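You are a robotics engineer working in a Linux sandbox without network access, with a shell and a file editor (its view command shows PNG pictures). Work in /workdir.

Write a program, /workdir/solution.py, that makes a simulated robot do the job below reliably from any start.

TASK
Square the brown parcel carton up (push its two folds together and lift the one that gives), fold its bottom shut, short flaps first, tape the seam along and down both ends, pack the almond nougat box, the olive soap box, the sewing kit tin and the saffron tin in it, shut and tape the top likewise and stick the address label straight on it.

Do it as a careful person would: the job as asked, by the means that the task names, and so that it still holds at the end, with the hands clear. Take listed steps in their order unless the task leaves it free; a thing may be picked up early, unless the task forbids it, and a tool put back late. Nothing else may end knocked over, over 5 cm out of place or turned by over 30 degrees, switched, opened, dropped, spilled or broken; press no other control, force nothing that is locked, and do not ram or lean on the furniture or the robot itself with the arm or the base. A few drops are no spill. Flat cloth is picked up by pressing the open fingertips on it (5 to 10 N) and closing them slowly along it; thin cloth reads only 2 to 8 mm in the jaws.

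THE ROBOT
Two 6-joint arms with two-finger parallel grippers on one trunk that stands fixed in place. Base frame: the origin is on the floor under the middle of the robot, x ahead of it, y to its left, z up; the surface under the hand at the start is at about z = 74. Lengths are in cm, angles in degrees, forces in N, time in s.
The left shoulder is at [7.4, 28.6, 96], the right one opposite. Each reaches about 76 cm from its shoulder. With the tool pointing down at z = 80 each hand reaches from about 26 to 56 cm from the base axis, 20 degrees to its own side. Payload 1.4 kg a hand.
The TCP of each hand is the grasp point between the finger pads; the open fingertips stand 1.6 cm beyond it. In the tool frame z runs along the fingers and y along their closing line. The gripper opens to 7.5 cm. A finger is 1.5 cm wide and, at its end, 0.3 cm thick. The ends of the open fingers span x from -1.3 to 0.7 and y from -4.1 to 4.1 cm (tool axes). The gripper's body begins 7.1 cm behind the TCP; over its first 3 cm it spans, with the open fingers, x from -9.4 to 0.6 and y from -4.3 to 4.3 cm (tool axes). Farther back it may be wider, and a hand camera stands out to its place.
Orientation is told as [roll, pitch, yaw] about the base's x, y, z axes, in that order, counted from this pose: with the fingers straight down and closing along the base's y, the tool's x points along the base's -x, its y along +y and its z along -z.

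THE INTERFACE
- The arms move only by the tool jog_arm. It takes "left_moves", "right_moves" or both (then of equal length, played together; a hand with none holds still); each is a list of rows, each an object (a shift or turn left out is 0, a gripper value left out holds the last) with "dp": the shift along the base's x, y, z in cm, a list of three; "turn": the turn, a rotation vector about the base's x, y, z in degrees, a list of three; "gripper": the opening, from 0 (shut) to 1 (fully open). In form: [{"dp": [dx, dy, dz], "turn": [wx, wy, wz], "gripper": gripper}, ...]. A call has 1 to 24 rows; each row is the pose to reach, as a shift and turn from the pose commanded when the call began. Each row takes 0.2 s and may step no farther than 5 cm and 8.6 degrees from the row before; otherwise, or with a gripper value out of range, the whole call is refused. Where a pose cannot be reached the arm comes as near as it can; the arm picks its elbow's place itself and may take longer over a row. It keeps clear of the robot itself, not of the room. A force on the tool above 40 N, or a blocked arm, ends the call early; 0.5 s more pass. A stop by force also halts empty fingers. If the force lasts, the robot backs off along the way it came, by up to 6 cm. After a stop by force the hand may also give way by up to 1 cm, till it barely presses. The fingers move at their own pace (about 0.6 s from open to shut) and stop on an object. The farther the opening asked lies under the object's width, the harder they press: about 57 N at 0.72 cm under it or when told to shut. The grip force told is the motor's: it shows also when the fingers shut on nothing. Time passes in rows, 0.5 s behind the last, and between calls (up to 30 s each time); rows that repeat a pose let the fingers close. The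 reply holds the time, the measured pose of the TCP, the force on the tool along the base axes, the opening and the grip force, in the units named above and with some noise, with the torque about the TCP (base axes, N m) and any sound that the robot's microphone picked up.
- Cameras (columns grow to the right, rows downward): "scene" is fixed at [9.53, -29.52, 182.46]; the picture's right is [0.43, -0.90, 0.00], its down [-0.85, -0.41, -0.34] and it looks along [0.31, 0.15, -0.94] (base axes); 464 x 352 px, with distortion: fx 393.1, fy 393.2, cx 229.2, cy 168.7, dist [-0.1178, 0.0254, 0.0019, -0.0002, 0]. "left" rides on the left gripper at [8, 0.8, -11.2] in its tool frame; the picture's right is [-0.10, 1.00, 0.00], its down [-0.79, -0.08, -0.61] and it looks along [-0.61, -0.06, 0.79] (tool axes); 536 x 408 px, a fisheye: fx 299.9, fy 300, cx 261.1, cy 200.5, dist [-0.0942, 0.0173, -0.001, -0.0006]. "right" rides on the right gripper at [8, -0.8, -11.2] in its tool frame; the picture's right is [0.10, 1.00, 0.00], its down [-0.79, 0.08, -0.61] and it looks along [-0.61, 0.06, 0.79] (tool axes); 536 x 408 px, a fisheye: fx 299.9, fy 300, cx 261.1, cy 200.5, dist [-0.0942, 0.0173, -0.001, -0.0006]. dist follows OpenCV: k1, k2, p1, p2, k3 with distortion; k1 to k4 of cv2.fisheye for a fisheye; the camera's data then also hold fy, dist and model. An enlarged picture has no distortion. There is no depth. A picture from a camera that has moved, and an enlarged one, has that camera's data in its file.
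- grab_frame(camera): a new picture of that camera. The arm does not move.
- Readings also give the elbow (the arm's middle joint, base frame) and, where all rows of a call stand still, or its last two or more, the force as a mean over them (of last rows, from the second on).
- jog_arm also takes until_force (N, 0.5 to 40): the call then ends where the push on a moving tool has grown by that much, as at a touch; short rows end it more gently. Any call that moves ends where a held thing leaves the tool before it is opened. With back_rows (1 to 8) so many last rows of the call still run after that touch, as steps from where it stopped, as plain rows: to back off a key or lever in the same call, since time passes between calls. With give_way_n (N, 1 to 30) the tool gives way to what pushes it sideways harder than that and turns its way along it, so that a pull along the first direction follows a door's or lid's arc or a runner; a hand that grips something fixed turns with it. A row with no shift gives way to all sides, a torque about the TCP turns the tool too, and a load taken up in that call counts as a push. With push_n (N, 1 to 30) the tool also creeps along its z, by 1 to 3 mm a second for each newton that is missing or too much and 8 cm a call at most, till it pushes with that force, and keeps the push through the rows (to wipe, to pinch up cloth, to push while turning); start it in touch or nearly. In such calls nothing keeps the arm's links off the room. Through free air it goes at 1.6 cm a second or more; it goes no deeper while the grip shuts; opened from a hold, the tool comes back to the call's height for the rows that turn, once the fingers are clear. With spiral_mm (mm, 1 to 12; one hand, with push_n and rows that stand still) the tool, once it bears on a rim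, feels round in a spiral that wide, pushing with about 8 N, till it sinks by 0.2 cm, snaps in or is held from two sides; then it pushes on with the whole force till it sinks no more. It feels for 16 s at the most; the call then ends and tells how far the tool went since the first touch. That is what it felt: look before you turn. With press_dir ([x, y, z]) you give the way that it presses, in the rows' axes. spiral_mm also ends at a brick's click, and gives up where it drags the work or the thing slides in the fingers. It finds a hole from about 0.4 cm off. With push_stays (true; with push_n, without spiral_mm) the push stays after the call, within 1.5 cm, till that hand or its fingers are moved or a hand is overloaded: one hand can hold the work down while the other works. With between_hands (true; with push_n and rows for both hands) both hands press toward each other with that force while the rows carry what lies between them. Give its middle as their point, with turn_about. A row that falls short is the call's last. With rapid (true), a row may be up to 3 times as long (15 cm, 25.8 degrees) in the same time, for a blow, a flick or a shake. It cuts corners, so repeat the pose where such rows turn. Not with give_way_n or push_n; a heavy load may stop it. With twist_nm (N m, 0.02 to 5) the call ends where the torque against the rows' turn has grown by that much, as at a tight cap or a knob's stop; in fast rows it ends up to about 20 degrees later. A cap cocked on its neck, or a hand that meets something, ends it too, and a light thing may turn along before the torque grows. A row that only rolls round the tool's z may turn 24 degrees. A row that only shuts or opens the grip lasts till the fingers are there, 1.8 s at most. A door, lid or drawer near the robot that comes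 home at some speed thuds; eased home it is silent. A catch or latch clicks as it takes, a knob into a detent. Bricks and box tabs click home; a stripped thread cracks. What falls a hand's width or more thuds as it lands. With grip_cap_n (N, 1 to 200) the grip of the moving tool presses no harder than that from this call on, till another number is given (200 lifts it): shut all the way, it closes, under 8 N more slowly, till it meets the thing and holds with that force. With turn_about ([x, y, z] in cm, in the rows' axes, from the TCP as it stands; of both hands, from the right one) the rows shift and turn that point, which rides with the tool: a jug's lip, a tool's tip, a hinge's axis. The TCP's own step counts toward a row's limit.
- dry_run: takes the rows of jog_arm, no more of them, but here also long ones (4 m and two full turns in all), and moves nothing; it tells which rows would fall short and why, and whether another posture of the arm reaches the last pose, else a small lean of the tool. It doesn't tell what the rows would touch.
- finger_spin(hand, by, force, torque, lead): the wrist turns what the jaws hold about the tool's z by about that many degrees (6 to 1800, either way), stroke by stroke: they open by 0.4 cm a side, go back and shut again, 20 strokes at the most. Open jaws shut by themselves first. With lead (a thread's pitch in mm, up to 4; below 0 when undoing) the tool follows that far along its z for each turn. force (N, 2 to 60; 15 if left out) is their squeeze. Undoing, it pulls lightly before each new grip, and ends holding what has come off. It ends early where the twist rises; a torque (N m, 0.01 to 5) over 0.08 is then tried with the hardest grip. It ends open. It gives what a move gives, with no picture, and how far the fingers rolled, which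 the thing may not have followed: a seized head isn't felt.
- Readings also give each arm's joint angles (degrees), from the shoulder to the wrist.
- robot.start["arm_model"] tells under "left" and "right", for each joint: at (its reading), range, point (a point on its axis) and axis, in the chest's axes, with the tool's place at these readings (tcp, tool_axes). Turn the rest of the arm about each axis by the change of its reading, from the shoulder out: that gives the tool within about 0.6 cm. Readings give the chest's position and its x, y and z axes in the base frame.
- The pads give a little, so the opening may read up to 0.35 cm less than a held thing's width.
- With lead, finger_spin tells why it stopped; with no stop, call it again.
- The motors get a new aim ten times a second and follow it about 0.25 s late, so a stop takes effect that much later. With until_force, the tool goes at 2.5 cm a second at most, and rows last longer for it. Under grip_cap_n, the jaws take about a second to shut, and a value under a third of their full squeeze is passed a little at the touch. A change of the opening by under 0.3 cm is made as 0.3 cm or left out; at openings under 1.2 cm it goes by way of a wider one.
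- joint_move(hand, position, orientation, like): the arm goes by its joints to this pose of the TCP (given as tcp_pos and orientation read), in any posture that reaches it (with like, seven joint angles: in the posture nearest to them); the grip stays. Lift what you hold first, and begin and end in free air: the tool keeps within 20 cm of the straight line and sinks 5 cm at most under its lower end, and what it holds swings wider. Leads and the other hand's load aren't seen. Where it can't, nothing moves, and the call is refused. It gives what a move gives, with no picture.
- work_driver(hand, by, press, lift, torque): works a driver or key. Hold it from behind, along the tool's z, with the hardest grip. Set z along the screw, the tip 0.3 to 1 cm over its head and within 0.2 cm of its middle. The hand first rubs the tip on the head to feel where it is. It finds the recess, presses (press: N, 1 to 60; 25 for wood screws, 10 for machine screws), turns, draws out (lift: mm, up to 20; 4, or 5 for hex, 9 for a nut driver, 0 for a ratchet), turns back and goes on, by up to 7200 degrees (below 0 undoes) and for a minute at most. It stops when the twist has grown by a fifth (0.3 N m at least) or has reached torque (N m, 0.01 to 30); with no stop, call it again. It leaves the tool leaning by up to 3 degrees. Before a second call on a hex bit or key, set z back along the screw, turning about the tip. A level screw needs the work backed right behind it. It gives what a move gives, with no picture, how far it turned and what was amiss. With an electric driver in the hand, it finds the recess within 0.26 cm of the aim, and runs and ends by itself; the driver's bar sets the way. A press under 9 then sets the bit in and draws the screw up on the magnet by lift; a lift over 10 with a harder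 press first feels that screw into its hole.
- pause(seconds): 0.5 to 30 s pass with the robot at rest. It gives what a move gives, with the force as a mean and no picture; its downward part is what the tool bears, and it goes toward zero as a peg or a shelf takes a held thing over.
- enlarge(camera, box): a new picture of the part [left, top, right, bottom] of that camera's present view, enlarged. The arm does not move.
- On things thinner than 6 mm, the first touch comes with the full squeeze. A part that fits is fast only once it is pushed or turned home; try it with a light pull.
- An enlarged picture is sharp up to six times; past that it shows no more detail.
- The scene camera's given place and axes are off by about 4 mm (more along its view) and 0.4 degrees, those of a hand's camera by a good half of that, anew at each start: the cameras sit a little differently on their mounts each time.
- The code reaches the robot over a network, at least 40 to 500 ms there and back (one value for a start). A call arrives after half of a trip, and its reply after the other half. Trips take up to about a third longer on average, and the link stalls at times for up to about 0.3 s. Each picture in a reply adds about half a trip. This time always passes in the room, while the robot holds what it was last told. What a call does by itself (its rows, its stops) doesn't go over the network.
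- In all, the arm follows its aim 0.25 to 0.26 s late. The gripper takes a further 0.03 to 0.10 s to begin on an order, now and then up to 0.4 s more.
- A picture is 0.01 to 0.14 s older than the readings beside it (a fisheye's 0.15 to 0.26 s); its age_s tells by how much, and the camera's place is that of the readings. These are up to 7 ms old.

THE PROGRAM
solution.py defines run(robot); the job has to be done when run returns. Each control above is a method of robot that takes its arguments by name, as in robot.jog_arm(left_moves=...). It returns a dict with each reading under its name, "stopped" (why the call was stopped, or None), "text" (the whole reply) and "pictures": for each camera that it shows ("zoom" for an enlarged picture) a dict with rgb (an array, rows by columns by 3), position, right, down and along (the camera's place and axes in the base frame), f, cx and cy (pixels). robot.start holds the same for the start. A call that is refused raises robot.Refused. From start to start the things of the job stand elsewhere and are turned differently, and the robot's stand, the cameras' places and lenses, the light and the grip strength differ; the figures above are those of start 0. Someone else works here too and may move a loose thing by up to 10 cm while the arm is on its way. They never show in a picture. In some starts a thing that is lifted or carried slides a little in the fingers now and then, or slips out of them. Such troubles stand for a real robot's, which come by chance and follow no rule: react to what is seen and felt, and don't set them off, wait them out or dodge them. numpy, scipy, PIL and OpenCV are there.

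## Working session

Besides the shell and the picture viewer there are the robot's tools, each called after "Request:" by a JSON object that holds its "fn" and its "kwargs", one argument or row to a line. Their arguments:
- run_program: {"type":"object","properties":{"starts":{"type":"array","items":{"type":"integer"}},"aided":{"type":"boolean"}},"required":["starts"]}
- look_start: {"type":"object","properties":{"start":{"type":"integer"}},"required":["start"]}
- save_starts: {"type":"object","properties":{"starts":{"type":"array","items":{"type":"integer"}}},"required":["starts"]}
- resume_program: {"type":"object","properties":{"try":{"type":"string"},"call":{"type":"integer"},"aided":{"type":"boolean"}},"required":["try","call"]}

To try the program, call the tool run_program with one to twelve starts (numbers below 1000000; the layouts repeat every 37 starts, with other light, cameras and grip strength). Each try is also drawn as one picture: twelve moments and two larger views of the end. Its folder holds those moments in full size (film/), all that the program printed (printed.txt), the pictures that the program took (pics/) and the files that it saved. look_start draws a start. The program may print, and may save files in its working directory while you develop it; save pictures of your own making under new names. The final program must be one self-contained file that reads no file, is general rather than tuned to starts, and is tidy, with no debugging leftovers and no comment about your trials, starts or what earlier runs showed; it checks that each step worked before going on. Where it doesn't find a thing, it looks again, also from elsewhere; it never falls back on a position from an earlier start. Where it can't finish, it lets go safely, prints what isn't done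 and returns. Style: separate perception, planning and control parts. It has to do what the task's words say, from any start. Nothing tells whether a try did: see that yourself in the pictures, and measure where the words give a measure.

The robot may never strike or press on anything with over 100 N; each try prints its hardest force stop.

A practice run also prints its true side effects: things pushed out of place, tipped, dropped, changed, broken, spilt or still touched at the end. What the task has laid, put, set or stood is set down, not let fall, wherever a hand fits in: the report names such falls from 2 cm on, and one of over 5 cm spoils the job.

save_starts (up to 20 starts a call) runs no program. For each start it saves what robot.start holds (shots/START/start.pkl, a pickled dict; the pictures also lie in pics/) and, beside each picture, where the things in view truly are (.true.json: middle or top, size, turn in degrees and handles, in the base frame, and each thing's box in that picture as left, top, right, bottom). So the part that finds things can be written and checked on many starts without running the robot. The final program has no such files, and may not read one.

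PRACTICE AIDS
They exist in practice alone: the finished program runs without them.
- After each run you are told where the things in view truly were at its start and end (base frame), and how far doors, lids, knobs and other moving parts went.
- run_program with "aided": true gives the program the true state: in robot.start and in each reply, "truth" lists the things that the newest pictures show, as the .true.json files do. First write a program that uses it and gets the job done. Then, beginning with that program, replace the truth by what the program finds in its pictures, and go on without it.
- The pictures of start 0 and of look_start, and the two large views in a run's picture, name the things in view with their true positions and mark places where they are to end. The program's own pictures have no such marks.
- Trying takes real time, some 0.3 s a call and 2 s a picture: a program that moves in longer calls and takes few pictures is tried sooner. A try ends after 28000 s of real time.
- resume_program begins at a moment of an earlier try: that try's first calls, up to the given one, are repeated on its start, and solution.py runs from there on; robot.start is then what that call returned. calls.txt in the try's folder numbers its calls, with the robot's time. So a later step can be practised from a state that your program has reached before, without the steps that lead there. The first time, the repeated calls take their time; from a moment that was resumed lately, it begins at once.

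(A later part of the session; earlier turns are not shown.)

```bash
cd /workdir; cat prog/c_see.py
```

```text
# ======================================================================================
# Perception
# ======================================================================================

class Camera:
    """A picture with its camera model."""

    def __init__(self, data):
        self.rgb = np.asarray(data["rgb"], np.uint8)
        self.T = pose(data["position"], Rotation.from_matrix(
            np.column_stack([data["right"], data["down"], data["along"]])).as_matrix())
        self.f = vec(data["f"], data.get("fy", data["f"]))
        self.c = vec(data["cx"], data["cy"])
        self.dist = np.array(data.get("dist", [0.0] * 5), float)
        self.fisheye = data.get("model") == "fisheye"
        self.hidden, self.grey = np.zeros(self.rgb.shape[:2], np.uint8), np.zeros(2)

    def project(self, points):
        p = apply(inv(self.T), points)
        k = self.dist
        if self.fisheye:
            r = np.maximum(np.hypot(p[..., 0], p[..., 1]), 1e-9)
            t = np.minimum(np.arctan2(r, p[..., 2]), 1.6)
            t2 = t * t
            xy = p[..., :2] * (t * (1 + t2 * (k[0] + t2 * (k[1] + t2 * (k[2] + t2 * k[3])))) / r)[..., None]
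        else:
            z = np.maximum(p[..., 2], 1e-3)
            x, y = p[..., 0] / z, p[..., 1] / z
            r2 = np.minimum(x * x + y * y, 1.5)
            s = 1 + r2 * (k[0] + r2 * (k[1] + r2 * k[4]))
            xy = np.stack([x * s + 2 * k[2] * x * y + k[3] * (r2 + 2 * x * x),
                           y * s + k[2] * (r2 + 2 * y * y) + 2 * k[3] * x * y], -1)
        return xy * self.f + self.c

    def rays(self, pixels):
        pixels = np.asarray(pixels, float)
        xy = (pixels - self.c) / self.f
        k = self.dist
        if self.fisheye:
            r = np.maximum(np.linalg.norm(xy, axis=-1), 1e-9)
            t = r.copy()
            for _ in range(12):
                t2 = t * t
                t = np.minimum(r / (1 + t2 * (k[0] + t2 * (k[1] + t2 * (k[2] + t2 * k[3])))), 1.6)
            d = np.concatenate([xy * (np.sin(t) / r)[..., None], np.cos(t)[..., None]], -1)
        else:
            K = np.eye(3)
            xy = cv2.undistortPoints(xy.reshape(-1, 1, 2), K, k).reshape(xy.shape)
            d = np.concatenate([xy, np.ones_like(xy[..., :1])], -1)
            d /= np.linalg.norm(d, axis=-1, keepdims=True)
        return d @ self.T[:3, :3].T

    def on_plane(self, pixels, z):
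        d = self.rays(pixels)
        return self.T[:3, 3] + d * ((z - self.T[2, 3]) / np.minimum(d[..., 2], -1e-3))[..., None]

    def hide(self, limbs):
        """Mark the part of the picture that these limbs, each a set of balls, cover."""
        for balls in limbs:
            points = (balls[:, None, :3] + (balls[:, 3, None, None] + 0.4) * AROUND).reshape(-1, 3)
            local = apply(inv(self.T), points)
            ahead = points[local[:, 2] > 0.2 * np.linalg.norm(local, axis=1)]
            if len(ahead) > 2:
                cv2.fillConvexPoly(self.hidden, cv2.convexHull(np.round(self.project(ahead)).astype(np.int32)), 1)


AROUND = np.array([unit(way) for way in itertools.product((-1, 0, 1), repeat=3) if any(way)])


def tint(rgb):
    """Log ratios of red and of blue to green: the same in light and shade."""
    logs = np.log(np.asarray(rgb, np.float32) + 4)
    return logs[..., ::2] - logs[..., 1:2]


# Tints, counted from that of grey
PALETTE = dict(table=[(-0.18, -0.10)], grey=[(0, 0)], card=[(0.20, -0.30)], orange=[(0.38, -0.70)],
               red=[(0.72, -0.07), (0.4, 0.0)], yellow=[(0.10, -0.85), (0.02, -0.42)], green=[(-0.44, -0.48)],
               blue=[(-0.42, 0.42), (-0.22, 0.24)])


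def grey_of(camera):
    """The tint that grey has in this camera, from the commonest greenish tint where the table is."""
    height, width = camera.rgb.shape[:2]
    pixels = np.stack(np.meshgrid(np.arange(0, width, 2), np.arange(0, height, 2)), -1)
    x, y, _ = np.moveaxis(camera.on_plane(pixels, TABLE), -1, 0)
    rgb = cv2.blur(camera.rgb, (3, 3))[::2, ::2]
    tints = tint(rgb)[(rgb[..., 1] > 35) & (x > 22) & (x < 70) & (y > -70) & (y < 50)]
    counts, *edges = np.histogram2d(*tints[tints.sum(axis=1) < -0.16].T, bins=60, range=[(-0.9, 0.3), (-0.8, 0.4)])
    peak = np.unravel_index(np.argmax(ndimage.gaussian_filter(counts, 1.5)), counts.shape)
    return vec(edges[0][peak[0]], edges[1][peak[1]]) + 0.01 - PALETTE["table"][0]


class Plan:
    """A picture redrawn as a map of a plane, and read as colours and edges. Hidden parts count for nothing.

    The map reaches so far to each side of the frame's origin; its rows run along x, its columns along y."""

    def __init__(self, camera, frame, half, cell):
        self.into, self.cell, self.low = inv(frame), cell, -np.broadcast_to(half, 2)
        self.eye = camera.T[:3, 3]
        grid = np.meshgrid(*(np.arange(low, -low, cell) for low in self.low), [0], indexing="ij")
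        self.points = apply(frame, np.concatenate(grid, -1))
        uv = camera.project(self.points).astype(np.float32)
        pixels = np.linalg.norm(np.diff(camera.project(apply(frame, cell * np.array([EX, 0 * EX, EY]))), axis=0), axis=1).min()
        source = cv2.GaussianBlur(camera.rgb.astype(np.float32), (0, 0), np.clip(0.4 * pixels, 0.6, 3))
        rgb = cv2.remap(source, uv, None, cv2.INTER_LINEAR, borderMode=cv2.BORDER_REPLICATE)
        self.seen = cv2.remap(1 - camera.hidden, uv, None, cv2.INTER_NEAREST) > 0
        self.light = rgb.mean(axis=-1)
        self.tints = tints = tint(rgb) - camera.grey
        self.sure = (self.seen * np.clip((self.light - 8) / 18, 0, 1)).astype(np.float32)
        nearness = np.float32([-40 * np.min([((tints - shade) ** 2).sum(axis=-1) for shade in shades], axis=0)
                               for shades in PALETTE.values()])
        shares = np.exp(nearness - nearness.max(axis=0))
        self.colours = dict(zip(PALETTE, shares / shares.sum(axis=0)))
        layers = np.dstack([np.log(self.light + 12), tints * self.sure[..., None]])
        self.edges = [((np.tanh(np.linalg.norm(np.diff(layers, axis=axis), axis=-1) / 0.07) - 0.35) * seen).astype(np.float32)
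                      for axis, seen in enumerate((self.seen[1:], self.seen[:, 1:]))]

    def evidence(self, **worth):
        """For each cell, how well it suits a thing to which colours are worth so much; others are worth -1."""
        return self.sure * sum(worth.get(name, -1.0) * share for name, share in self.colours.items())

    def cells(self, points):
        eye = apply(self.into, self.eye)
        rays = apply(self.into, points) - eye
        return (eye[:2] + rays[..., :2] / np.maximum(-rays[..., 2:] / eye[2], 0.05) - self.low) / self.cell

    def draw(self, parts, layers=0):
        """A map of the numbers, from 1 on, of these convex parts. Within a layer, nearer and higher ones lie on top."""
        drawn, middles = np.zeros(self.light.shape, np.uint8), parts.mean(axis=1)
        corners = np.round(16 * self.cells(parts)[..., ::-1]).astype(np.int32)
        for k in np.argsort(100 * layers + (self.into[2, 2] > 0.999) * middles[:, 2] - np.linalg.norm(middles - self.eye, axis=1)):
            cv2.fillConvexPoly(drawn, cv2.convexHull(corners[k]), int(k) + 1, shift=4)
        return drawn

    def score(self, parts, evidence, sharpness, layers=0):
        """The evidence (square cm) that these parts cover, and so much more for each cm of edge that they meet."""
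        drawn = self.draw(parts, layers)
        area = sum(cv2.sumElems(cv2.copyTo(each, (drawn == k + 1 if len(evidence) > 1 else drawn > 0).view(np.uint8)))[0]
                   for k, each in enumerate(evidence)) * self.cell ** 2
        borders = (drawn[1:] != drawn[:-1], drawn[:, 1:] != drawn[:, :-1]) if sharpness else ()
        return area + sharpness * self.cell * sum(float(edges[border].sum()) for edges, border in zip(self.edges, borders))

    def best_shift(self, parts, evidence, cost):
        """The shift of these parts that best sets evidence off from its surroundings, at this cost a cm, and its score."""
        inside, rim = (self.draw(parts) > 0).astype(np.uint8), max(2, round(1.2 / self.cell))
        around = cv2.dilate(inside, np.ones((3, 3)), iterations=rim)
        left, top, width, height = cv2.boundingRect(around)
        if not width:
            return np.zeros(2), -np.inf
        stamp = (1.6 * inside - 0.6 * around)[top:top + height, left:left + width] * self.cell ** 2
        scores = cv2.filter2D(evidence - 0.5 * ~self.seen + 0.5, -1, stamp, anchor=(width // 2, height // 2),
                              borderType=cv2.BORDER_CONSTANT)
        shifts = (self.points - self.points[top + height // 2, left + width // 2])[..., :2]
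        scores = scores - cost * np.linalg.norm(shifts, axis=-1)
        best = np.unravel_index(np.argmax(scores), scores.shape)
        return shifts[best], scores[best]

    def match(self, parts, evidence):
        """How much of these parts is in sight, and how well that much stands out (1: fully)."""
        inside = (self.draw(parts) > 0).astype(np.uint8)
        rim = cv2.dilate(inside, np.ones((3, 3)), iterations=round(1.2 / self.cell)) - inside
        inner, outer = (np.vdot(evidence, mask) / max(np.vdot(self.sure, mask), 1) for mask in (inside, rim))
        return np.vdot(self.sure, inside) / max(inside.sum(), 1), (inner - outer) / 2


def climb(score, values, steps, rounds):
    """The values near these that score best. The steps, tried singly and in pairs, are halved in each round."""
    values, best = vec(*values), score(vec(*values))
    single = [move for move in np.diag(vec(*steps)) if move.any()]
    pairs = [a + sign * b for a, b in itertools.combinations(single[:4], 2) for sign in (1, -1)]
    for scale in 0.5 ** np.arange(rounds):
        for sweep in range(8):
            before = best
            for move, sign in itertools.product(single + pairs, (scale, -scale)):
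                while (trial := score(values + sign * move)) > best:
                    values, best = values + sign * move, trial
            if best == before:
                break
    return values


def home_in(score, spreads, rounds=16, count=90):
    """The values that score best, found by drawing ever closer swarms of them, at first this widely around zero."""
    dice, middle, root = np.random.default_rng(0), np.zeros(len(spreads)), np.diag(spreads)
    for _ in range(rounds):
        swarm = middle + dice.standard_normal((count, len(middle))) @ root.T
        best = swarm[np.argsort([-score(values) for values in swarm])[:count // 6]]
        root = np.linalg.cholesky(0.35 * root @ root.T + 0.65 * (best - middle).T @ (best - middle) / len(best))
        middle = best.mean(axis=0)
    return middle


def locate(plan, shape, values, turns, evidence, cost):
    """The values (x, y, yaw, ...) anywhere on a level map at which a shape stands out best."""
    found = []
    for turn in turns:
        turned = values + np.eye(len(values))[2] * turn
        shift, score = plan.best_shift(shape(turned), evidence, cost)
        turned[:2] += shift
        found.append((score - cost * abs(turn) / 8, turned))
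    return max(found, key=lambda each: each[0])[1]


def plan_around(camera, parts, z, cell, spare=3.0):
    """A level map at height z that just holds these parts."""
    points = camera.T[:3, 3] + (rays := parts.reshape(-1, 3) - camera.T[:3, 3]) * (z - camera.T[2, 3]) / np.minimum(rays[:, 2:], -1)
    low, high = points[:, :2].min(axis=0), points[:, :2].max(axis=0)
    return Plan(camera, pose((*(low + high) / 2, z)), np.minimum((high - low) / 2 + spare, 45), cell)


# --------------------------------------------------------------------------------------
# Things on the table
# --------------------------------------------------------------------------------------

CORNERS = np.array([(-1.0, -1), (-1, 1), (1, 1), (1, -1)])


def rectangle(width, length, z=0.0):
    return np.column_stack([CORNERS * (width / 2, length / 2), np.full(4, z)])


def box_faces(width, length, height):
    top, bottom = rectangle(width, length, height / 2), rectangle(width, length, -height / 2)
    return np.array([top] + [(top[k - 1], top[k], bottom[k], bottom[k - 1]) for k in range(4)])


def prism(outline, low, high):
    return np.resize([(x, y, z) for x, y, *_ in outline for z in (low, high)], (48, 3))


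def disc(middle, radius):
    return [middle + radius * heading(angle) for angle in range(0, 360, 15)]


GUN_PARTS = np.array([prism(HANDLE + rectangle(12.8, HANDLE_WIDTH), -1.5, 1.5), prism(disc(ROLL, 5.4), -2.4, 2.4)])
CARD_COLOURS = dict(card=1.0, orange=0.0, yellow=0.7, grey=-0.6)

# A thing's parts, the height of its middle, what the colours are worth to it, its farthest turn and its least contrast
Look = collections.namedtuple("Look", "parts height colours turn contrast")
LOOKS = {"flat": Look(rectangle(WALL + 2 * FLAP, FLAT, 0.6)[None], 0.0, CARD_COLOURS, 48, 0.5),
         "gun": Look(GUN_PARTS, GUN_HEIGHT / 2, dict(red=1.5, orange=1.0, yellow=0.0, card=-0.5), 48, 0.55),
         "handle": Look(GUN_PARTS[:1], GUN_HEIGHT / 2, dict(red=1.0), 48, 0.5),
         "label": Look(rectangle(*LABEL)[None], FEEDER_HEIGHT, dict(grey=1.0, blue=0.0), 48, 0.15),
         "stuck": Look(rectangle(*LABEL)[None], 2 * TOP, dict(grey=1.0, blue=0.5), 180, 0.45),
         **{name: Look(box_faces(*GOODS[name]), GOODS[name][2] / 2, {"grey": 0.1, "card": -0.5, "orange": -0.5, colour: 1.5}, 180, 0.3)
            for name, colour in ((NOUGAT, "yellow"), (SOAP, "green"), (SEWING, "blue"), (SAFFRON, "red"))}}


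def thing_evidence(plan, name):
    """The label is white on a dark feeder, and the goods are printed in bright colours."""
    evidence = plan.evidence(**LOOKS[name].colours)
    if name not in (*GOODS, "label"):
        return evidence
    bare = plan.seen & (plan.colours["table"] > 0.7)
    bright = np.log((plan.light + 1) / (np.percentile(plan.light[bare], 35) if bare.sum() > 30 else 80))
    if name == "label":
        return plan.seen * np.minimum(evidence + 1 - plan.sure, np.clip(4 * bright, -1, 1)).astype(np.float32)
    return (evidence * np.where(evidence > 0, np.clip(2.5 * bright + 1.6, 0, 1), 1)).astype(np.float32)


def seek_thing(camera, name, near, reach, cost=0.0):
    """The likeliest pose of a thing within this reach (along x, along y) of a pose."""
    parts, height, _, turned, _ = LOOKS[name]
    plan = Plan(camera, pose((*near[:2, 3], TABLE + max(height, 0.6))), vec(*reach) + np.abs(parts).max(), 0.6 if name == "flat" else 0.3)
    yaw = yaw_of(near[:3, 0])
    turns = [turn for turn in range(-90, 91, 6) if abs(wrap(yaw + turn)) <= turned]
    x, y, yaw = locate(plan, lambda v: apply(level(*v[:2], TABLE + height, v[2]), parts), vec(*near[:2, 3], yaw), turns,
                       thing_evidence(plan, name), cost)
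    return level(x, y, TABLE + height, yaw)


def fit_thing(camera, name, near, focus=None):
    """The exact pose of a thing that lies near this one, the share of it in sight, and how well that stands out.

    With a focus, a point of the thing, only the part around that point counts."""
    parts, pivot = apply(near, LOOKS[name].parts), near[:3, 3] if focus is None else apply(near, focus)
    top, cell = parts[..., 2].max(), 0.16 if name in ("flat", "gun") else 0.08
    plan = plan_around(camera, parts, top, cell) if focus is None else Plan(camera, pose((*pivot[:2], top)), 6, 0.08)
    evidence = thing_evidence(plan, name)

    def motion(values):
        return shifted(turn_about(pivot, EZ, values[2]), (*values[:2], 0))

    moved = motion(climb(lambda values: plan.score(apply(motion(values), parts), [evidence], 0.25), (0, 0, 0), (0.6, 0.6, 3), 4))
    return moved @ near, *plan.match(apply(moved, parts), evidence)


def lightness(camera, name, T):
    """How light a good's top is against the table around it."""
    width, length, height = GOODS[name]
    plan = Plan(camera, T @ pose((0, 0, height / 2)), (width / 2 + 3, length / 2 + 3), 0.2)
    top = plan.seen & (plan.draw(apply(T, [rectangle(width - 1, length - 1, height / 2)])) > 0)
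    bare = plan.seen & (plan.colours["table"] > 0.7)
    return np.median(plan.light[top]) / (np.median(plan.light[bare]) + 1) if top.any() and bare.any() else 1.0


def spot_thing(camera, name, near, reach, cost=0.0):
    """The pose of a thing, if the camera shows it well within this reach of a pose. It is turned no farther than need be."""
    T, share, contrast = fit_thing(camera, name, seek_thing(camera, name, near, reach, cost))
    if share < 0.45 or contrast < LOOKS[name].contrast or (name == SEWING and lightness(camera, name, T) < 0.72):
        return None
    return T @ level(0, 0, 0, 180 * (name in GOODS and T[:3, 0] @ near[:3, 0] < 0))


def find_clutter(camera, known):
    """Blocks for the small things that stand among the goods, other than these known parts."""
    plans = [Plan(camera, pose((46, -48, TABLE + z)), (28, 22), 0.3) for z in (0.3, 3.4)]
    taken = np.all([plan.seen & (plan.colours["table"] < 0.4) & ~ndimage.binary_dilation(plan.draw(known) > 0, iterations=2)
                    for plan in plans], axis=0)
    numbers, count = ndimage.label(ndimage.binary_opening(taken, np.ones((3, 3))))
    outlines = [cv2.minAreaRect(plans[0].points[numbers == k + 1][:, :2].astype(np.float32)) for k in range(count)]
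    return [block(level(*middle, TABLE + 2.8, yaw), (*size, 5.6)) for middle, size, yaw in outlines if 4 < np.prod(size) < 90]


def steepest(plan, axis, width):
    """The point along an axis of a map beyond which it is most greener than before, over this width."""
    greenness = np.clip(plan.tints @ unit(PALETTE["table"][0]), 0, 0.2)
    counts = plan.sure * (plan.colours["table"] + plan.colours["grey"])
    window = np.ones(round(width / plan.cell))
    means = (np.convolve((greenness * counts).sum(axis=1 - axis), window, "valid") + 0.1 * len(window)) \
        / (np.convolve(counts.sum(axis=1 - axis), window, "valid") + len(window))
    return np.moveaxis(plan.points, axis, 0)[np.argmax(means[len(window):] - means[:-len(window)]) + len(window), 0]


def find_bounds(camera, beside):
    """The table's near edge (x), and the foot (x) and left end (y) of the leaflet that stands right of this y."""
    plan = Plan(camera, pose((29, -30, TABLE)), (13, 60), 0.3)
    bare = plan.evidence(table=1.0, card=0.0, red=0.0, orange=0.0).sum(axis=1) + 2
    near = plan.points[np.argmin(np.cumsum(bare)), 0, 0]
    foot = steepest(Plan(camera, level(near + 43, beside - 26, TABLE, 180), (14, 10), 0.3), 0, 3)[0]
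    board = pose((foot, beside - 7, TABLE), rot(EY, LEAFLET_LEAN - 90)) @ pose((3.5, 0, 0))
    return near, foot, steepest(Plan(camera, board, (2.5, 24), 0.3), 1, 5)[1]


# --------------------------------------------------------------------------------------
# Calibration. The flat carton's outline, seen from many sides, tells how the arms and cameras are off
# --------------------------------------------------------------------------------------

FLAT_PANELS = np.array([[(x, y, z + d) for x in (-half, half) for y, z in ends for d in (-CARD / 2, CARD / 2)] for half, *ends in (
    (13.65, (-3.5, 0.18), (20.5, 0.18)), (13.25, (3.5, 1.18), (20.5, 0.58)),
    (13.65, (-20.5, 1.18), (3.5, 1.18)), (13.25, (-20.5, 0.78), (-3.5, 0.18)))])


def outline_marks(camera, flat, reach):
    """Marks on the flat carton's outline, sought within this reach of where it should lie.

    Each has a ray in the camera's axes, and a point of the outline and its normal in the flat's frame."""
    plan = Plan(camera, flat @ pose(0.7 * EZ), (15 + reach, 22 + reach), 0.1)
    inside = (plan.draw(apply(flat, FLAT_PANELS)) > 0).astype(np.uint8)
    rim = max(cv2.findContours(inside, cv2.RETR_EXTERNAL, cv2.CHAIN_APPROX_NONE)[0], key=len)[::8, 0, ::-1]
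    normals = (np.roll(rim, -1, axis=0) - np.roll(rim, 1, axis=0))[:, ::-1] * (1, -1)
    normals = normals / np.linalg.norm(normals, axis=1, keepdims=True)
    steps = np.arange(-round(reach / plan.cell), round(reach / plan.cell) + 1)
    lines = np.moveaxis(rim[:, None] + steps[:, None] * normals[:, None], -1, 0)
    layers = (plan.seen, plan.colours["table"], plan.colours["card"], np.log(plan.light + 12) / 2,
              plan.tints @ unit(np.subtract(*PALETTE["table"], *PALETTE["card"])))
    marks = []
    for cell, normal, seen, table, card, *shades in zip(rim, normals, *(
            ndimage.map_coordinates(layer.astype(np.float32), lines, order=1) for layer in layers)):
        k = np.argmax(np.convolve(table, np.repeat((1, -1), 5), "same")[9:-9]) + 9
        if seen[k - 9:k + 9].min() > 0.99 and table[k + 3:k + 7].mean() > 0.7 and card[k - 9:k - 2].max() > 0.7:
            beyond = np.average(steps[k - 3:k + 4], weights=(np.gradient(shades, axis=1) ** 2).sum(axis=0)[k - 3:k + 4] ** 2)
            point, outward = vec(*plan.low + plan.cell * cell, 0.7), vec(*normal, 0)
            marks.append((unit(apply(inv(camera.T) @ flat, point + beyond * plan.cell * outward)), point, outward))
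    return np.reshape(marks, (-1, 3, 3))


def misses(marks, camera):
    """How far (cm) the rays of a camera at this pose in the flat's frame pass outside their marks."""
    rays, points, normals = marks[:, 0] @ camera[:3, :3].T, marks[:, 1], marks[:, 2]
    hits = camera[:3, 3] + rays * (points[:, 2:] - camera[2, 3]) / np.minimum(rays[:, 2:], -0.05)
    return ((hits - points) * normals).sum(axis=1)


def best_fit(errors, spreads, start):
    """The values that make most of these errors (cm) vanish. They are expected within these spreads of zero."""
    for tolerance in (1.0, 0.3, 0.1):
        start = optimize.least_squares(lambda values: np.r_[errors(values) / tolerance, values / spreads], start, loss="cauchy").x
    return start


def calibrate_scene(camera, flat):
    """How far the scene camera stands nearer than it says, as a shift, and where the flat then lies."""
    marks, toward = outline_marks(camera, flat, 1.6), unit(flat[:3, 3] - camera.T[:3, 3])
    if len(marks) < 50:
        return np.zeros(3), flat

    def moved(values):
        return values[3] * toward, flat @ level(*values[:2], 0, values[2])

    return moved(best_fit(lambda values: misses(marks, inv(moved(values)[1]) @ shifted(camera.T, moved(values)[0])),
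                          vec(1, 1, 2, 0.4), np.zeros(4)))


def calibrate_arm(hand, views, flat):
    """An arm's bias, how its camera is off on its mount, and by how much the marks are still missed.

    Each view is a picture of the flat carton with the tool's reading."""
    stated = [inv(reading) @ camera.T for camera, reading in views]
    values, spreads = np.zeros(15), vec(1, 1, 1, 3, 2, 3, 2, 2, 1, *[0.15] * 6)

    def mount(values):
        return pose(values[9:12], from_rotvec(values[12:]))

    def places(values):
        return [as_true(hand, reading, values[:9]) @ T @ mount(values) for (_, reading), T in zip(views, stated)]

    def errors(values):
        return np.concatenate([misses(each, inv(flat) @ T) for each, T in zip(marks, places(values))])

    for reach in (3.5, 2.5, 1.7):
        marks = []
        for (camera, _), camera.T in zip(views, places(values)):
            marks.append(outline_marks(camera, seek_thing(camera, "flat", flat, (9, 9), 0.5) if reach > 3 else flat, reach))
        values = best_fit(errors, spreads, values)
    return values[:9], mount(values), np.abs(errors(values))


# --------------------------------------------------------------------------------------
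# The carton
# --------------------------------------------------------------------------------------

def carton_faces(values, tilt, lower):
    """Walls and flaps for the values (x, y, yaw, the tube's skew, the angles of the four upper flaps)."""
    faces = []
    for (out, across), angle in zip(SIDES.values(), values[4:]):
        crease = out * across / 2 + np.outer((-1, 1), (-out[1], out[0], 0)) * (LONG + SHORT - across) / 2
        top, bottom = (crease + end * (WALL / 2 + CARD * abs(out[0])) * EZ for end in (1, -1))
        tip, foot = top + FLAP * (EZ * cosd(angle) - out * sind(angle)), bottom - FLAP * (EZ * cosd(lower) + out * sind(lower))
        faces += [(*top, *tip), (*top, *bottom), (*bottom, *foot)] if lower else [(*top, *tip), (*top, *foot)]
    shear = np.array([(cosd(values[3]), -sind(values[3]), 0), (0, 1, 0), (0, 0, 1)])
    return apply(Carton((*values[:3], tilt), 0, lower).T, np.array(faces) @ shear)


def find_carton(camera, carton, loose=()):
    """The carton as this camera shows it, the share of it in sight, and how well that stands out.

    The loose flaps may stand at any angle, the others near the angles that they are thought to have."""
    tilt, z = carton.place[3], carton.T[2, 3]
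    expected = vec(*carton.place[:3], 0, *carton.upper.values())
    costs = vec(0, 0, 0, 0.4, *(0.02 if side in loose else 0.3 for side in SIDES))

    def shape(values):
        return carton_faces(values, tilt, carton.lower)

    def scoring(plan, sharpness):
        evidence = [plan.evidence(**CARD_COLOURS)]
        return lambda values: plan.score(shape(values), evidence, sharpness) - costs @ np.abs(values - expected)

    plan = Plan(camera, pose(carton.T[:3, 3]), 45, 0.8)
    values = locate(plan, shape, expected, range(-84, 85, 7), plan.evidence(**CARD_COLOURS), 3.0)
    skewing = 0.0 if carton.lower else 2.0
    values = climb(scoring(plan, 0), values, (1, 1, 3, 2 * skewing, 0, 0, 0, 0), 2)
    plan = plan_around(camera, shape(values), z, 0.2, 5)
    score = scoring(plan, 0.7)
    values = climb(score, values, (0.5, 0.5, 1.5, skewing, 6, 6, 6, 6), 2)
    for k in (4 + list(SIDES).index(side) for side in loose):
        values = max((np.r_[values[:k], angle, values[k + 1:]] for angle in (values[k], *range(-8, 111, 4))), key=score)
    values = climb(score, values, (0.4, 0.4, 1.2, skewing, 4, 4, 4, 4), 3)
    found = Carton((*values[:3], tilt), dict(zip(SIDES, np.round(values[4:]).astype(int))), carton.lower, values[3])
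    return found, *plan.match(shape(values), plan.evidence(**CARD_COLOURS))


def tape_on(camera, frame, length, pieces):
    """For each piece in sight along a frame's x axis, by how much a band as wide as tape is more orange than both its flanks."""
    plan, found = Plan(camera, frame, (length / 2, 7), 0.2), []
    orange = plan.tints @ unit(np.subtract(*PALETTE["orange"], *PALETTE["card"]))
    for rows, seen in zip(np.array_split(orange, pieces), np.array_split(plan.seen, pieces)):
        across = rows.mean(axis=0)
        if seen[:, 12:-12].all():
            found.append(max(across[k + 9:k + 29].mean() - max(across[k:k + 5].mean(), across[k + 33:k + 38].mean())
                             for k in range(len(across) - 37)))
    return vec(*found)


# --------------------------------------------------------------------------------------
# Things in the hand
# --------------------------------------------------------------------------------------

RED_PART, TAPE_PART = dict(red=1.5, orange=-0.5), dict(orange=1.5, yellow=0.5, card=-0.4, red=-0.5)
STEEL_PART = dict(table=0.0, grey=0.0, card=0.0, blue=0.0, green=0.0, orange=-0.5)
HELD_GUN = np.array([*GUN_PARTS, prism([(8.5, 3.3), (13.0, -5.7)], -2.4, 2.4), prism(disc(ROLLER, ROLLER_RADIUS), -2.4, 2.4),
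                     prism(disc(ROLL, 3.7), 2.4, 2.5), prism(disc(ROLL, 3.7), -2.5, -2.4),
                     prism([(-3.7, -3.2), (-3.7, 2.2), (6.3, 2.2), (14.8, -4.4), (13.8, -5.6)], -2.9, -2.6)])
HELD_COLOURS = (RED_PART, TAPE_PART, TAPE_PART, dict(TAPE_PART, grey=-0.3), RED_PART, RED_PART, STEEL_PART)


def find_gun(camera, tool, grip, spreads, height=None):
    """How the gun lies in the tool, the share of it in sight, and how well that stands out.

    The grip may be off by these spreads (shifts and turns in the tool's axes); the roller's height may be known."""
    gun = tool @ inv(grip)
    middle, half, cell = (tool[:3, 3], (12, 5), 0.08) if camera.fisheye else (gun[:3, 3], (22, 16), 0.18)
    toward = camera.T[:3, 3] - middle
    plan = Plan(camera, pose(middle, tool_axes(toward, np.cross(toward, gun[:3, 0]))), half, cell)
    evidence = [plan.evidence(**colours) for colours in HELD_COLOURS]
    side = apply(inv(gun), camera.T[:3, 3])[2]
    layers = vec(0, 0, 0, 0, *np.where((side > 2.5, side < -2.5, side < -2.9), (1, 1, 2), -1))

    def moved(values):
        return tool @ pose(values[:3], from_rotvec(values[3:])) @ inv(grip)

    def score(values):
        off = 0.0 if height is None else (apply(moved(values), ROLLER)[2] - height) / 0.3
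        return plan.score(apply(moved(values), HELD_GUN), evidence, 0.3, layers) - 2.8 * cell * (np.sum((values / spreads) ** 2) + off ** 2)

    gun = moved(home_in(score, 1.5 * spreads))
    return inv(gun) @ tool, *plan.match(apply(gun, GUN_PARTS), plan.evidence(red=1.0, orange=1.0, card=-0.5))


def find_held_label(camera, near):
    """The shift and turn of a drooping label from the level pose that its pinched end was thought to have.

    Also the share of it in sight, and how well that stands out."""
    plan = Plan(camera, pose(near[:3, 3] - 2 * EZ), 14, 0.12)
    evidence, pinch = plan.evidence(grey=1.0, blue=0.5), apply(near, (1.5 - LABEL[0] / 2, 0, 0))

    def shape(values):
        droop = turn_about(pinch, near[:3, 1], 32 + values[3])
        return apply(shifted(turn_about(pinch, EZ, values[2]), (*values[:2], 0)) @ droop @ near, LOOKS["label"].parts)

    spreads = vec(1.5, 1.5, 6, 12)
    values = home_in(lambda values: plan.score(shape(values), [evidence], 0.3) - 0.5 * np.sum((values / spreads) ** 2), spreads, 12)
    return shifted(turn_about(pinch, EZ, values[2]), (*values[:2], 0)), *plan.match(shape(values), evidence)
```

```bash
cd /workdir; cat prog/e_control.py prog/f_eyes.py
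```

```text
# ======================================================================================
# Control
# ======================================================================================

class Failure(Exception):
    """A step could not be done."""


def other(hand):
    return HANDS[hand == "left"]


def together(commands):
    """A list of commands for both hands as a way for each."""
    return {hand: [command[hand] for command in commands] for hand in commands[0]}


class Arms:
    """Moves the two arms and keeps track of what they were last told."""

    def __init__(self, robot, room):
        self.robot, self.room = robot, room
        self.state = dict(robot.start)
        BIAS.update(dict.fromkeys(HANDS, UNBIASED))
        self.aim = {hand: self.at(hand) for hand in HANDS}
        self.held = dict.fromkeys(HANDS)
        self.weight = dict.fromkeys(HANDS)
        self.rests = {hand: rest_pose(hand) for hand in HANDS}
        self.heard = []

    def reading(self, hand):
        R = Rotation.from_euler("xyz", self.state[hand + "_orientation"], degrees=True).as_matrix()
        return pose(self.state[hand + "_tcp_pos"], R @ TOOL_DOWN)

    def at(self, hand):
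        return as_true(hand, self.reading(hand))

    def allow_for(self, hand, bias):
        """From now on, reckon with this bias of an arm."""
        self.aim[hand] = as_true(hand, as_read(hand, self.aim[hand]), bias)
        BIAS[hand] = bias

    def fingertip(self, hand):
        return apply(self.at(hand), FINGER_END.mean(axis=0))

    def span(self):
        return np.linalg.norm(self.fingertip("left") - self.fingertip("right"))

    def opening(self, hand):
        return self.state[hand + "_opening"]

    def force(self, hand):
        return vec(*self.state[hand + "_ft_force"])

    def body(self, hand, opening=None, tips=True):
        return Body(hand, self.opening(hand) if opening is None else opening, self.held[hand], tips)

    def obstacles(self, hand=None, without=()):
        """The room and, if a hand is named, the other arm as it stands."""
        balls = None if hand is None else self.body(other(hand)).at(self.at(other(hand)))
        return Obstacles(self.room.blocks(without), balls)

    def call(self, name, **arguments):
        reply = getattr(self.robot, name)(**arguments)
        self.state.update(reply)
        self.heard += [sound.strip() for sound in (reply.get("heard") or "").split(",") if sound.strip()]
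        return reply

    def look(self, camera):
        return Camera(self.call("grab_frame", camera=camera)["pictures"][camera])

    def enlarge(self, camera, box):
        return Camera(self.call("enlarge", camera=camera, box=[int(b) for b in box])["pictures"]["zoom"])

    def wait(self, seconds):
        while seconds >= 0.5:
            self.call("pause", seconds=min(seconds, 30))
            seconds -= 30

    def bearing(self, hand, T, loads=()):
        """The command that holds the hand at T with what it carries, and with these further loads."""
        carried = [] if self.weight[hand] is None else [(self.weight[hand][0] * EZ, apply(T, self.weight[hand][1]))]
        return exerting(hand, T, carried + list(loads))

    def play(self, rows, grip=None, **options):
        """Send rows of poses, as many for each hand. Returns None, or why the arms stopped short."""
        for first in range(0, len(next(iter(rows.values()))), 24):
            moves = {}
            for hand, poses in rows.items():
                A, *read = (as_read(hand, T) for T in (self.aim[hand], *poses[first:first + 24]))
                jaws = {"gripper": grip[hand] / 7.5} if grip and hand in grip else {}
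                moves[hand + "_moves"] = [dict(dp=(T - A)[:3, 3].tolist(), turn=rotvec((T @ inv(A))[:3, :3]).tolist(), **jaws)
                                          for T in read]
            reply = self.call("jog_arm", **moves, **options)
            stop = reply["stopped"] or next((key for key in reply if "out of reach" in key), None)
            for hand, poses in rows.items():
                self.aim[hand] = self.bearing(hand, self.at(hand)) if stop else poses[first:first + 24][-1]
            if stop:
                return stop
        return None

    def move(self, ways, step=3.0, turn=6.0, hold=1, grip=None, **options):
        """Go through way points, a list for each hand, on straight lines and in step with each other."""
        rows = {hand: [] for hand in ways}
        last = {hand: self.aim[hand] for hand in ways}
        for k in range(max(len(way) for way in ways.values())):
            goal = {hand: within_reach(hand, way[min(k, len(way) - 1)]) for hand, way in ways.items()}
            count = max(1, *(math.ceil(max(d / step, a / turn) - 1e-6) for d, a in
                             (apart(last[hand], goal[hand]) for hand in ways)))
            for hand in ways:
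                rows[hand] += [blend(last[hand], goal[hand], (i + 1) / count) for i in range(count)]
            last = goal
        return self.play({hand: rows[hand] + [last[hand]] * hold for hand in ways}, grip, **options)

    def grip(self, hand, opening, force=200, hold=2):
        self.move({hand: [self.aim[hand]]}, hold=hold, grip={hand: opening}, grip_cap_n=force)

    def holds(self, hand, width):
        """Whether the jaws stand as they would on a thing this wide."""
        return max(width - 0.45, width / 2) < self.opening(hand) < width + 0.45

    def carrying(self, hand, balls=None, weight=None):
        """Note the shape and the weight (N, and where it acts) of what a hand has taken up, or that it is empty."""
        self.held[hand], self.weight[hand] = balls, weight

    def park(self, *hands):
        goals = {hand: self.rests[hand] for hand in hands or HANDS if apart(self.aim[hand], self.rests[hand])[0] > 2}
        if goals:
            self.travel(goals)

    def travel(self, goals, grip=None, without=()):
        """Bring hands to these poses through free air, round whatever is in the way."""
        for attempt in range(3):
            stop = None
            for ways in self.schedule(goals, grip or {}, without):
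                ways = {hand: [self.bearing(hand, arm_frames(hand, q)[-1]) for q in way] for hand, way in ways.items()}
                slow = any(self.weight[hand] for hand in ways)
                stop = stop or self.move(ways, step=3.5 if slow else 4.3, turn=5.0 if slow else 7.5, grip=grip)
            if stop is None or all(np.less(apart(self.at(hand), T), (3, 9)).all() for hand, T in goals.items()):
                return self.true_up(goals)
        raise Failure("an arm cannot get to where it is needed")

    def true_up(self, goals):
        """In free air: take up what the readings still differ from these poses."""
        gaps = {hand: apart(self.at(hand), T) for hand, T in goals.items()}
        astray = [hand for hand, (distance, angle) in gaps.items() if distance > 0.7 or angle > 2.5]
        for hand in astray:
            self.aim[hand] = self.bearing(hand, self.at(hand))
        if astray:
            self.move({hand: [self.bearing(hand, goals[hand])] for hand in astray})

    def schedule(self, goals, grip, without):
        """Joint rows for the hands: together if they stay apart, else one after the other."""
        bodies = {hand: self.body(hand, max(self.opening(hand), grip.get(hand, 0))) for hand in HANDS}
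        blocks, plans = self.room.blocks(without), []
        for order in itertools.permutations(goals):
            stands, ways, worst = {hand: self.at(hand) for hand in HANDS}, {}, 0.0
            for hand in order:
                obstacles = Obstacles(blocks, bodies[other(hand)].at(stands[other(hand)]))
                nodes, lack = route(bodies[hand], stands[hand], goals[hand], obstacles)
                ways[hand] = [q for qa, qb in zip(nodes, nodes[1:]) for q in joint_line(qa, qb, 6.5) + [qb]][:-1]
                stands[hand], worst = goals[hand], max(worst, lack)
            plans.append((worst, ways))
            if worst < 0.3:
                break
        ways = min(plans, key=lambda plan: plan[0])[1]
        if len(ways) == 2:
            count = max(len(way) for way in ways.values())
            even = {hand: [way[math.ceil((k + 1) * len(way) / count) - 1] for k in range(count)]
                    for hand, way in ways.items()}
            if all(arms_gap(bodies["left"].at_joints(a), bodies["right"].at_joints(b)) > 2
                   for a, b in zip(even["left"], even["right"])):
                return [even]
        return [{hand: way} for hand, way in ways.items()]


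# ======================================================================================
# Looking: which pictures are taken, and what the room's record learns from them
# ======================================================================================

# The hand that handles each thing, the middle of the part of the table where it is sought, and that part's reach
HAUNTS = {"gun": ("left", (50, 27), (18, 16)), "label": ("left", (48, 45), (18, 14)), "flat": ("right", (42, -8), (16, 22)),
          **dict.fromkeys(GOODS, ("right", (46, -35), (28, 28)))}


class Eyes:
    """Takes pictures and keeps the room's record in step with what they show."""

    def __init__(self, arms):
        self.arms, self.room = arms, arms.room
        self.greys, self.offset = {}, np.zeros(3)
        self.scene = self.look("scene")

    def prepared(self, camera, name):
        if name not in self.greys:
            self.greys[name] = grey_of(camera)
        camera.grey = self.greys[name]
        camera.T[:3, 3] += self.offset * (name == "scene")
        camera.hide(TRUNK)
        for hand in HANDS:
            camera.hide(limbs(hand, self.arms.at(hand), self.arms.opening(hand))[:3 if hand == name else None])
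        return camera

    def look(self, name):
        return self.prepared(self.arms.look(name), name)

    def zoom(self, points, spare):
        """An enlarged scene picture of these points and of so many pixels around them."""
        pixels, size = self.scene.project(points), vec(*self.scene.rgb.shape[1::-1])
        box = *np.clip(pixels.min(axis=0) - spare, 0, size - 40), *np.clip(pixels.max(axis=0) + spare, 40, size)
        return self.prepared(self.arms.enlarge("scene", box), "scene")

    def look_at(self, hand, target, distance, *view):
        self.arms.travel({hand: plan_viewing(self.room, hand, target, distance, *view)}, grip={hand: 7.5})
        return self.look(hand)

    def note(self, name, T):
        if T is not None:
            self.room.put(name, T)
        return T

    # The things on the table

    def haunt(self, name):
        _, middle, reach = HAUNTS[name]
        if name == "label" and "gun" in self.room.poses:
            middle, reach = self.room.poses["gun"][:2, 3] + (-2, 16), (14, 8)
        return level(*middle, TABLE, 0), reach

    def find(self, name, camera=None):
        """Seek a thing with the scene camera and, failing that, with a hand's camera from several places."""
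        hand, (near, reach) = HAUNTS[name][0], self.haunt(name)
        camera = camera or self.zoom(apply(near, rectangle(*2 * vec(*reach) + np.abs(LOOKS[name].parts).max())), 8)
        found = spot_thing(camera, name, near, reach)
        if found is not None:
            return self.note(name, found)
        for shift in ((0, 0), *CORNERS / 2):
            target = near[:3, 3] + (*np.multiply(shift, reach), 3)
            found = spot_thing(self.look_at(hand, target, 30), name, pose(target), (14, 14))
            if found is not None:
                return self.note(name, found)
        raise Failure(f"the {name} is nowhere to be seen")

    def bounds(self, camera):
        room = self.room
        beside = room.poses["gun"][1, 3] if "gun" in room.poses else 22
        room.near_edge, foot, end = find_bounds(camera, beside)
        room.things["leaflet"] = leaflet_blocks(foot, end)
        room.things["wall"] = [span((-40, beside + 25, 60), (120, 100, 170))]

    def survey(self):
        """Find the bounds of the workplace and all the things, from behind arms that hide as little as may be."""
        arms, room = self.arms, self.room
        for name in ("gun", "label"):
            self.note(name, spot_thing(self.scene, name, *self.haunt(name)))
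        self.bounds(self.scene)
        arms.rests = {hand: plan_rest(room, hand, self.scene.T[:3, 3]) for hand in HANDS}
        arms.park()
        self.find("flat")
        self.calibrate()
        arms.park()
        whole = self.look("scene")
        self.find("gun")
        self.bounds(whole)
        self.find("label")
        self.goods(GOODS)

    def goods(self, names):
        """Find these goods, and whatever else stands among them."""
        near, reach = self.haunt(NOUGAT)
        camera = self.zoom(apply(near, rectangle(*2 * vec(*reach))), 8)
        for name in names:
            self.find(name, camera)
        known = [apply(T, LOOKS[name].parts) for name, T in self.room.poses.items() if name in (*GOODS, "flat") and name in self.room.things]
        self.room.things["clutter"] = find_clutter(camera, np.vstack(known))

    def calibrate(self):
        """Learn how far the scene camera is off, from where the hands' cameras see the flat carton's corners."""
        gaps = []
        for end in (-1, 1):
            corners = {hand: vec(end * (WALL / 2 + FLAP), -MIRROR[hand] * FLAT / 2, 0.6) for hand in HANDS}
            points = {hand: apply(self.room.poses["flat"], corner + (-2, 0, 5)) for hand, corner in corners.items()}
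            goals = {hand: tip_at(point, reaching(hand, point, least=0)) for hand, point in points.items()}
            obstacles = Obstacles(self.room.blocks())
            goals = {hand: T for hand, T in goals.items() if margin(Body(hand, 7.5), [(T, obstacles)]) > 1}
            if goals:
                self.arms.travel(goals, grip=dict.fromkeys(goals, 7.5))
                flat = self.flat()
            for hand in goals:
                seen, share, contrast = fit_thing(self.look(hand), "flat", flat, corners[hand])
                gap = apply(seen - flat, corners[hand])
                if share > 0.5 and contrast > 0.6 and np.linalg.norm(gap) < 4:
                    gaps.append(gap)
        self.offset = np.median(gaps + [np.zeros(3)] * (len(gaps) < 3), axis=0)
        self.room.put("flat", shifted(self.room.poses["flat"], self.offset))

    def flat(self):
        near = self.room.poses["flat"]
        found = spot_thing(self.zoom(apply(near, LOOKS["flat"].parts[0]), 35), "flat", near, (14, 14), 0.5)
        if found is None:
            self.arms.park()
            return self.find("flat")
        return self.note("flat", found)

    def shows(self, name):
        """Whether the scene camera still shows a thing where it was."""
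        near = self.room.poses[name]
        return spot_thing(self.zoom(apply(near, rectangle(24, 24)), 4), name, near, (4, 4)) is not None

    def close_look(self, hand, name):
        """The pose of a thing near where it was, as this hand's camera shows it; None if it does not."""
        part = "handle" if name == "gun" else name
        return self.note(name, spot_thing(self.look(hand), part, self.room.poses[name], (12, 12), 0.3))

    # The carton

    def carton(self, *hands, loose=()):
        """Park the hands (both, if none is named) and find the carton. The angles of loose flaps are taken as seen."""
        self.arms.park(*hands)
        old = self.room.carton
        for attempt in range(4):
            camera = (self.zoom(outline(old)[:, :3], (14, 60)[attempt]) if attempt < 2 else
                      self.look_at("right", old.T[:3, 3], 38, (65, 45)[attempt - 2]))
            found, share, contrast = find_carton(camera, old, loose)
            if share > 0.4 and contrast > 0.55:
                self.room.carton = Carton(found.place, {**old.upper, **{side: found.upper[side] for side in loose}}, old.lower, found.skew)
                return camera
        raise Failure("the carton is not to be seen as it should be")

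    def bottom_up(self, camera):
        """Whether the carton that was to be laid on its side still shows its tape on top."""
        standing = find_carton(camera, Carton((*self.room.carton.place[:3], 90), 90))[0]
        if np.sum(tape_on(camera, standing.T @ level(0, 0, TOP + CARD, 90), 20, 10) > 0.1) > 4:
            self.room.carton = Carton(standing.place, 90)
            return True
        return False

    def taped(self):
        """Whether tape lies all along the seam and down both ends."""
        camera, carton = self.carton(), self.room.carton
        if np.any(tape_on(camera, carton.T @ level(0, 0, TOP + CARD, 90), LONG - 1.5, 12) < 0.06):
            return False
        walls = {hand: carton.flap_frame(hand, 0) @ pose((CARD / 2, 0, -2.3), rot(EY, 90)) for hand in HANDS}
        self.arms.travel({hand: plan_viewing(self.room, hand, wall[:3, 3], 24, 40, yaw_of(-wall[:3, 2])) for hand, wall in walls.items()},
                         grip=dict.fromkeys(HANDS, 7.5))
        return not any(0 < len(found := tape_on(self.look(hand), wall, 4, 2)) and found.max() < 0.04 for hand, wall in walls.items())

    def packed(self, name):
        """Whether the right hand's camera shows this good in the carton."""
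        plan = Plan(self.look("right"), self.room.carton.T, (SHORT / 2, LONG / 2), 0.2)
        return np.sum(plan.evidence(**LOOKS[name].colours) > 0.6) * plan.cell ** 2 > 2

    def astray(self, name):
        """Whether the scene camera shows this good on the table."""
        self.arms.park()
        near, reach = level(44, -15, TABLE, 0), (30, 48)
        found = spot_thing(self.zoom(apply(near, rectangle(*2 * vec(*reach))), 4), name, near, reach)
        if found is None or (np.abs(apply(inv(self.room.carton.T), found[:3, 3])[:2]) < (SHORT / 2, LONG / 2)).all():
            return False
        self.room.put(name, found)
        return True

    # Things in the left hand

    def gun_grip(self):
        """How the gun has come to hang in the fingers."""
        grip, _, contrast = find_gun(self.look("left"), self.arms.at("left"), UPRIGHT_GRIP, vec(2, 0.1, 0.6, 1, 6, 1))
        return grip if contrast > 0.3 else UPRIGHT_GRIP

    def sight_gun(self, grip, spreads, height=None):
        """The grip that makes the arm's readings agree with where the scene camera sees the gun."""
        tool = self.arms.at("left")
        camera = self.zoom(apply(tool @ inv(grip), HELD_GUN.reshape(-1, 3)), 22)
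        seen, share, contrast = find_gun(camera, tool, grip, spreads, height)
        return seen if share > 0.25 and contrast > 0.25 else grip

    def held_label(self, near):
        """The motion from this level pose to the label's in the hand; None if it is not in sight."""
        motion, share, contrast = find_held_label(self.zoom(apply(near, rectangle(22, 22, -3)), 6), near)
        return motion if share > 0.5 and contrast > 0.45 else None

    def stuck_label(self, place):
        """The label's pose on the parcel, near this one; None if it is not there."""
        camera = self.zoom(outline(self.room.carton)[:, :3], 14)
        seen, share, contrast = fit_thing(camera, "stuck", place)
        return place if share < 0.5 else seen if contrast > 0.45 else None
```

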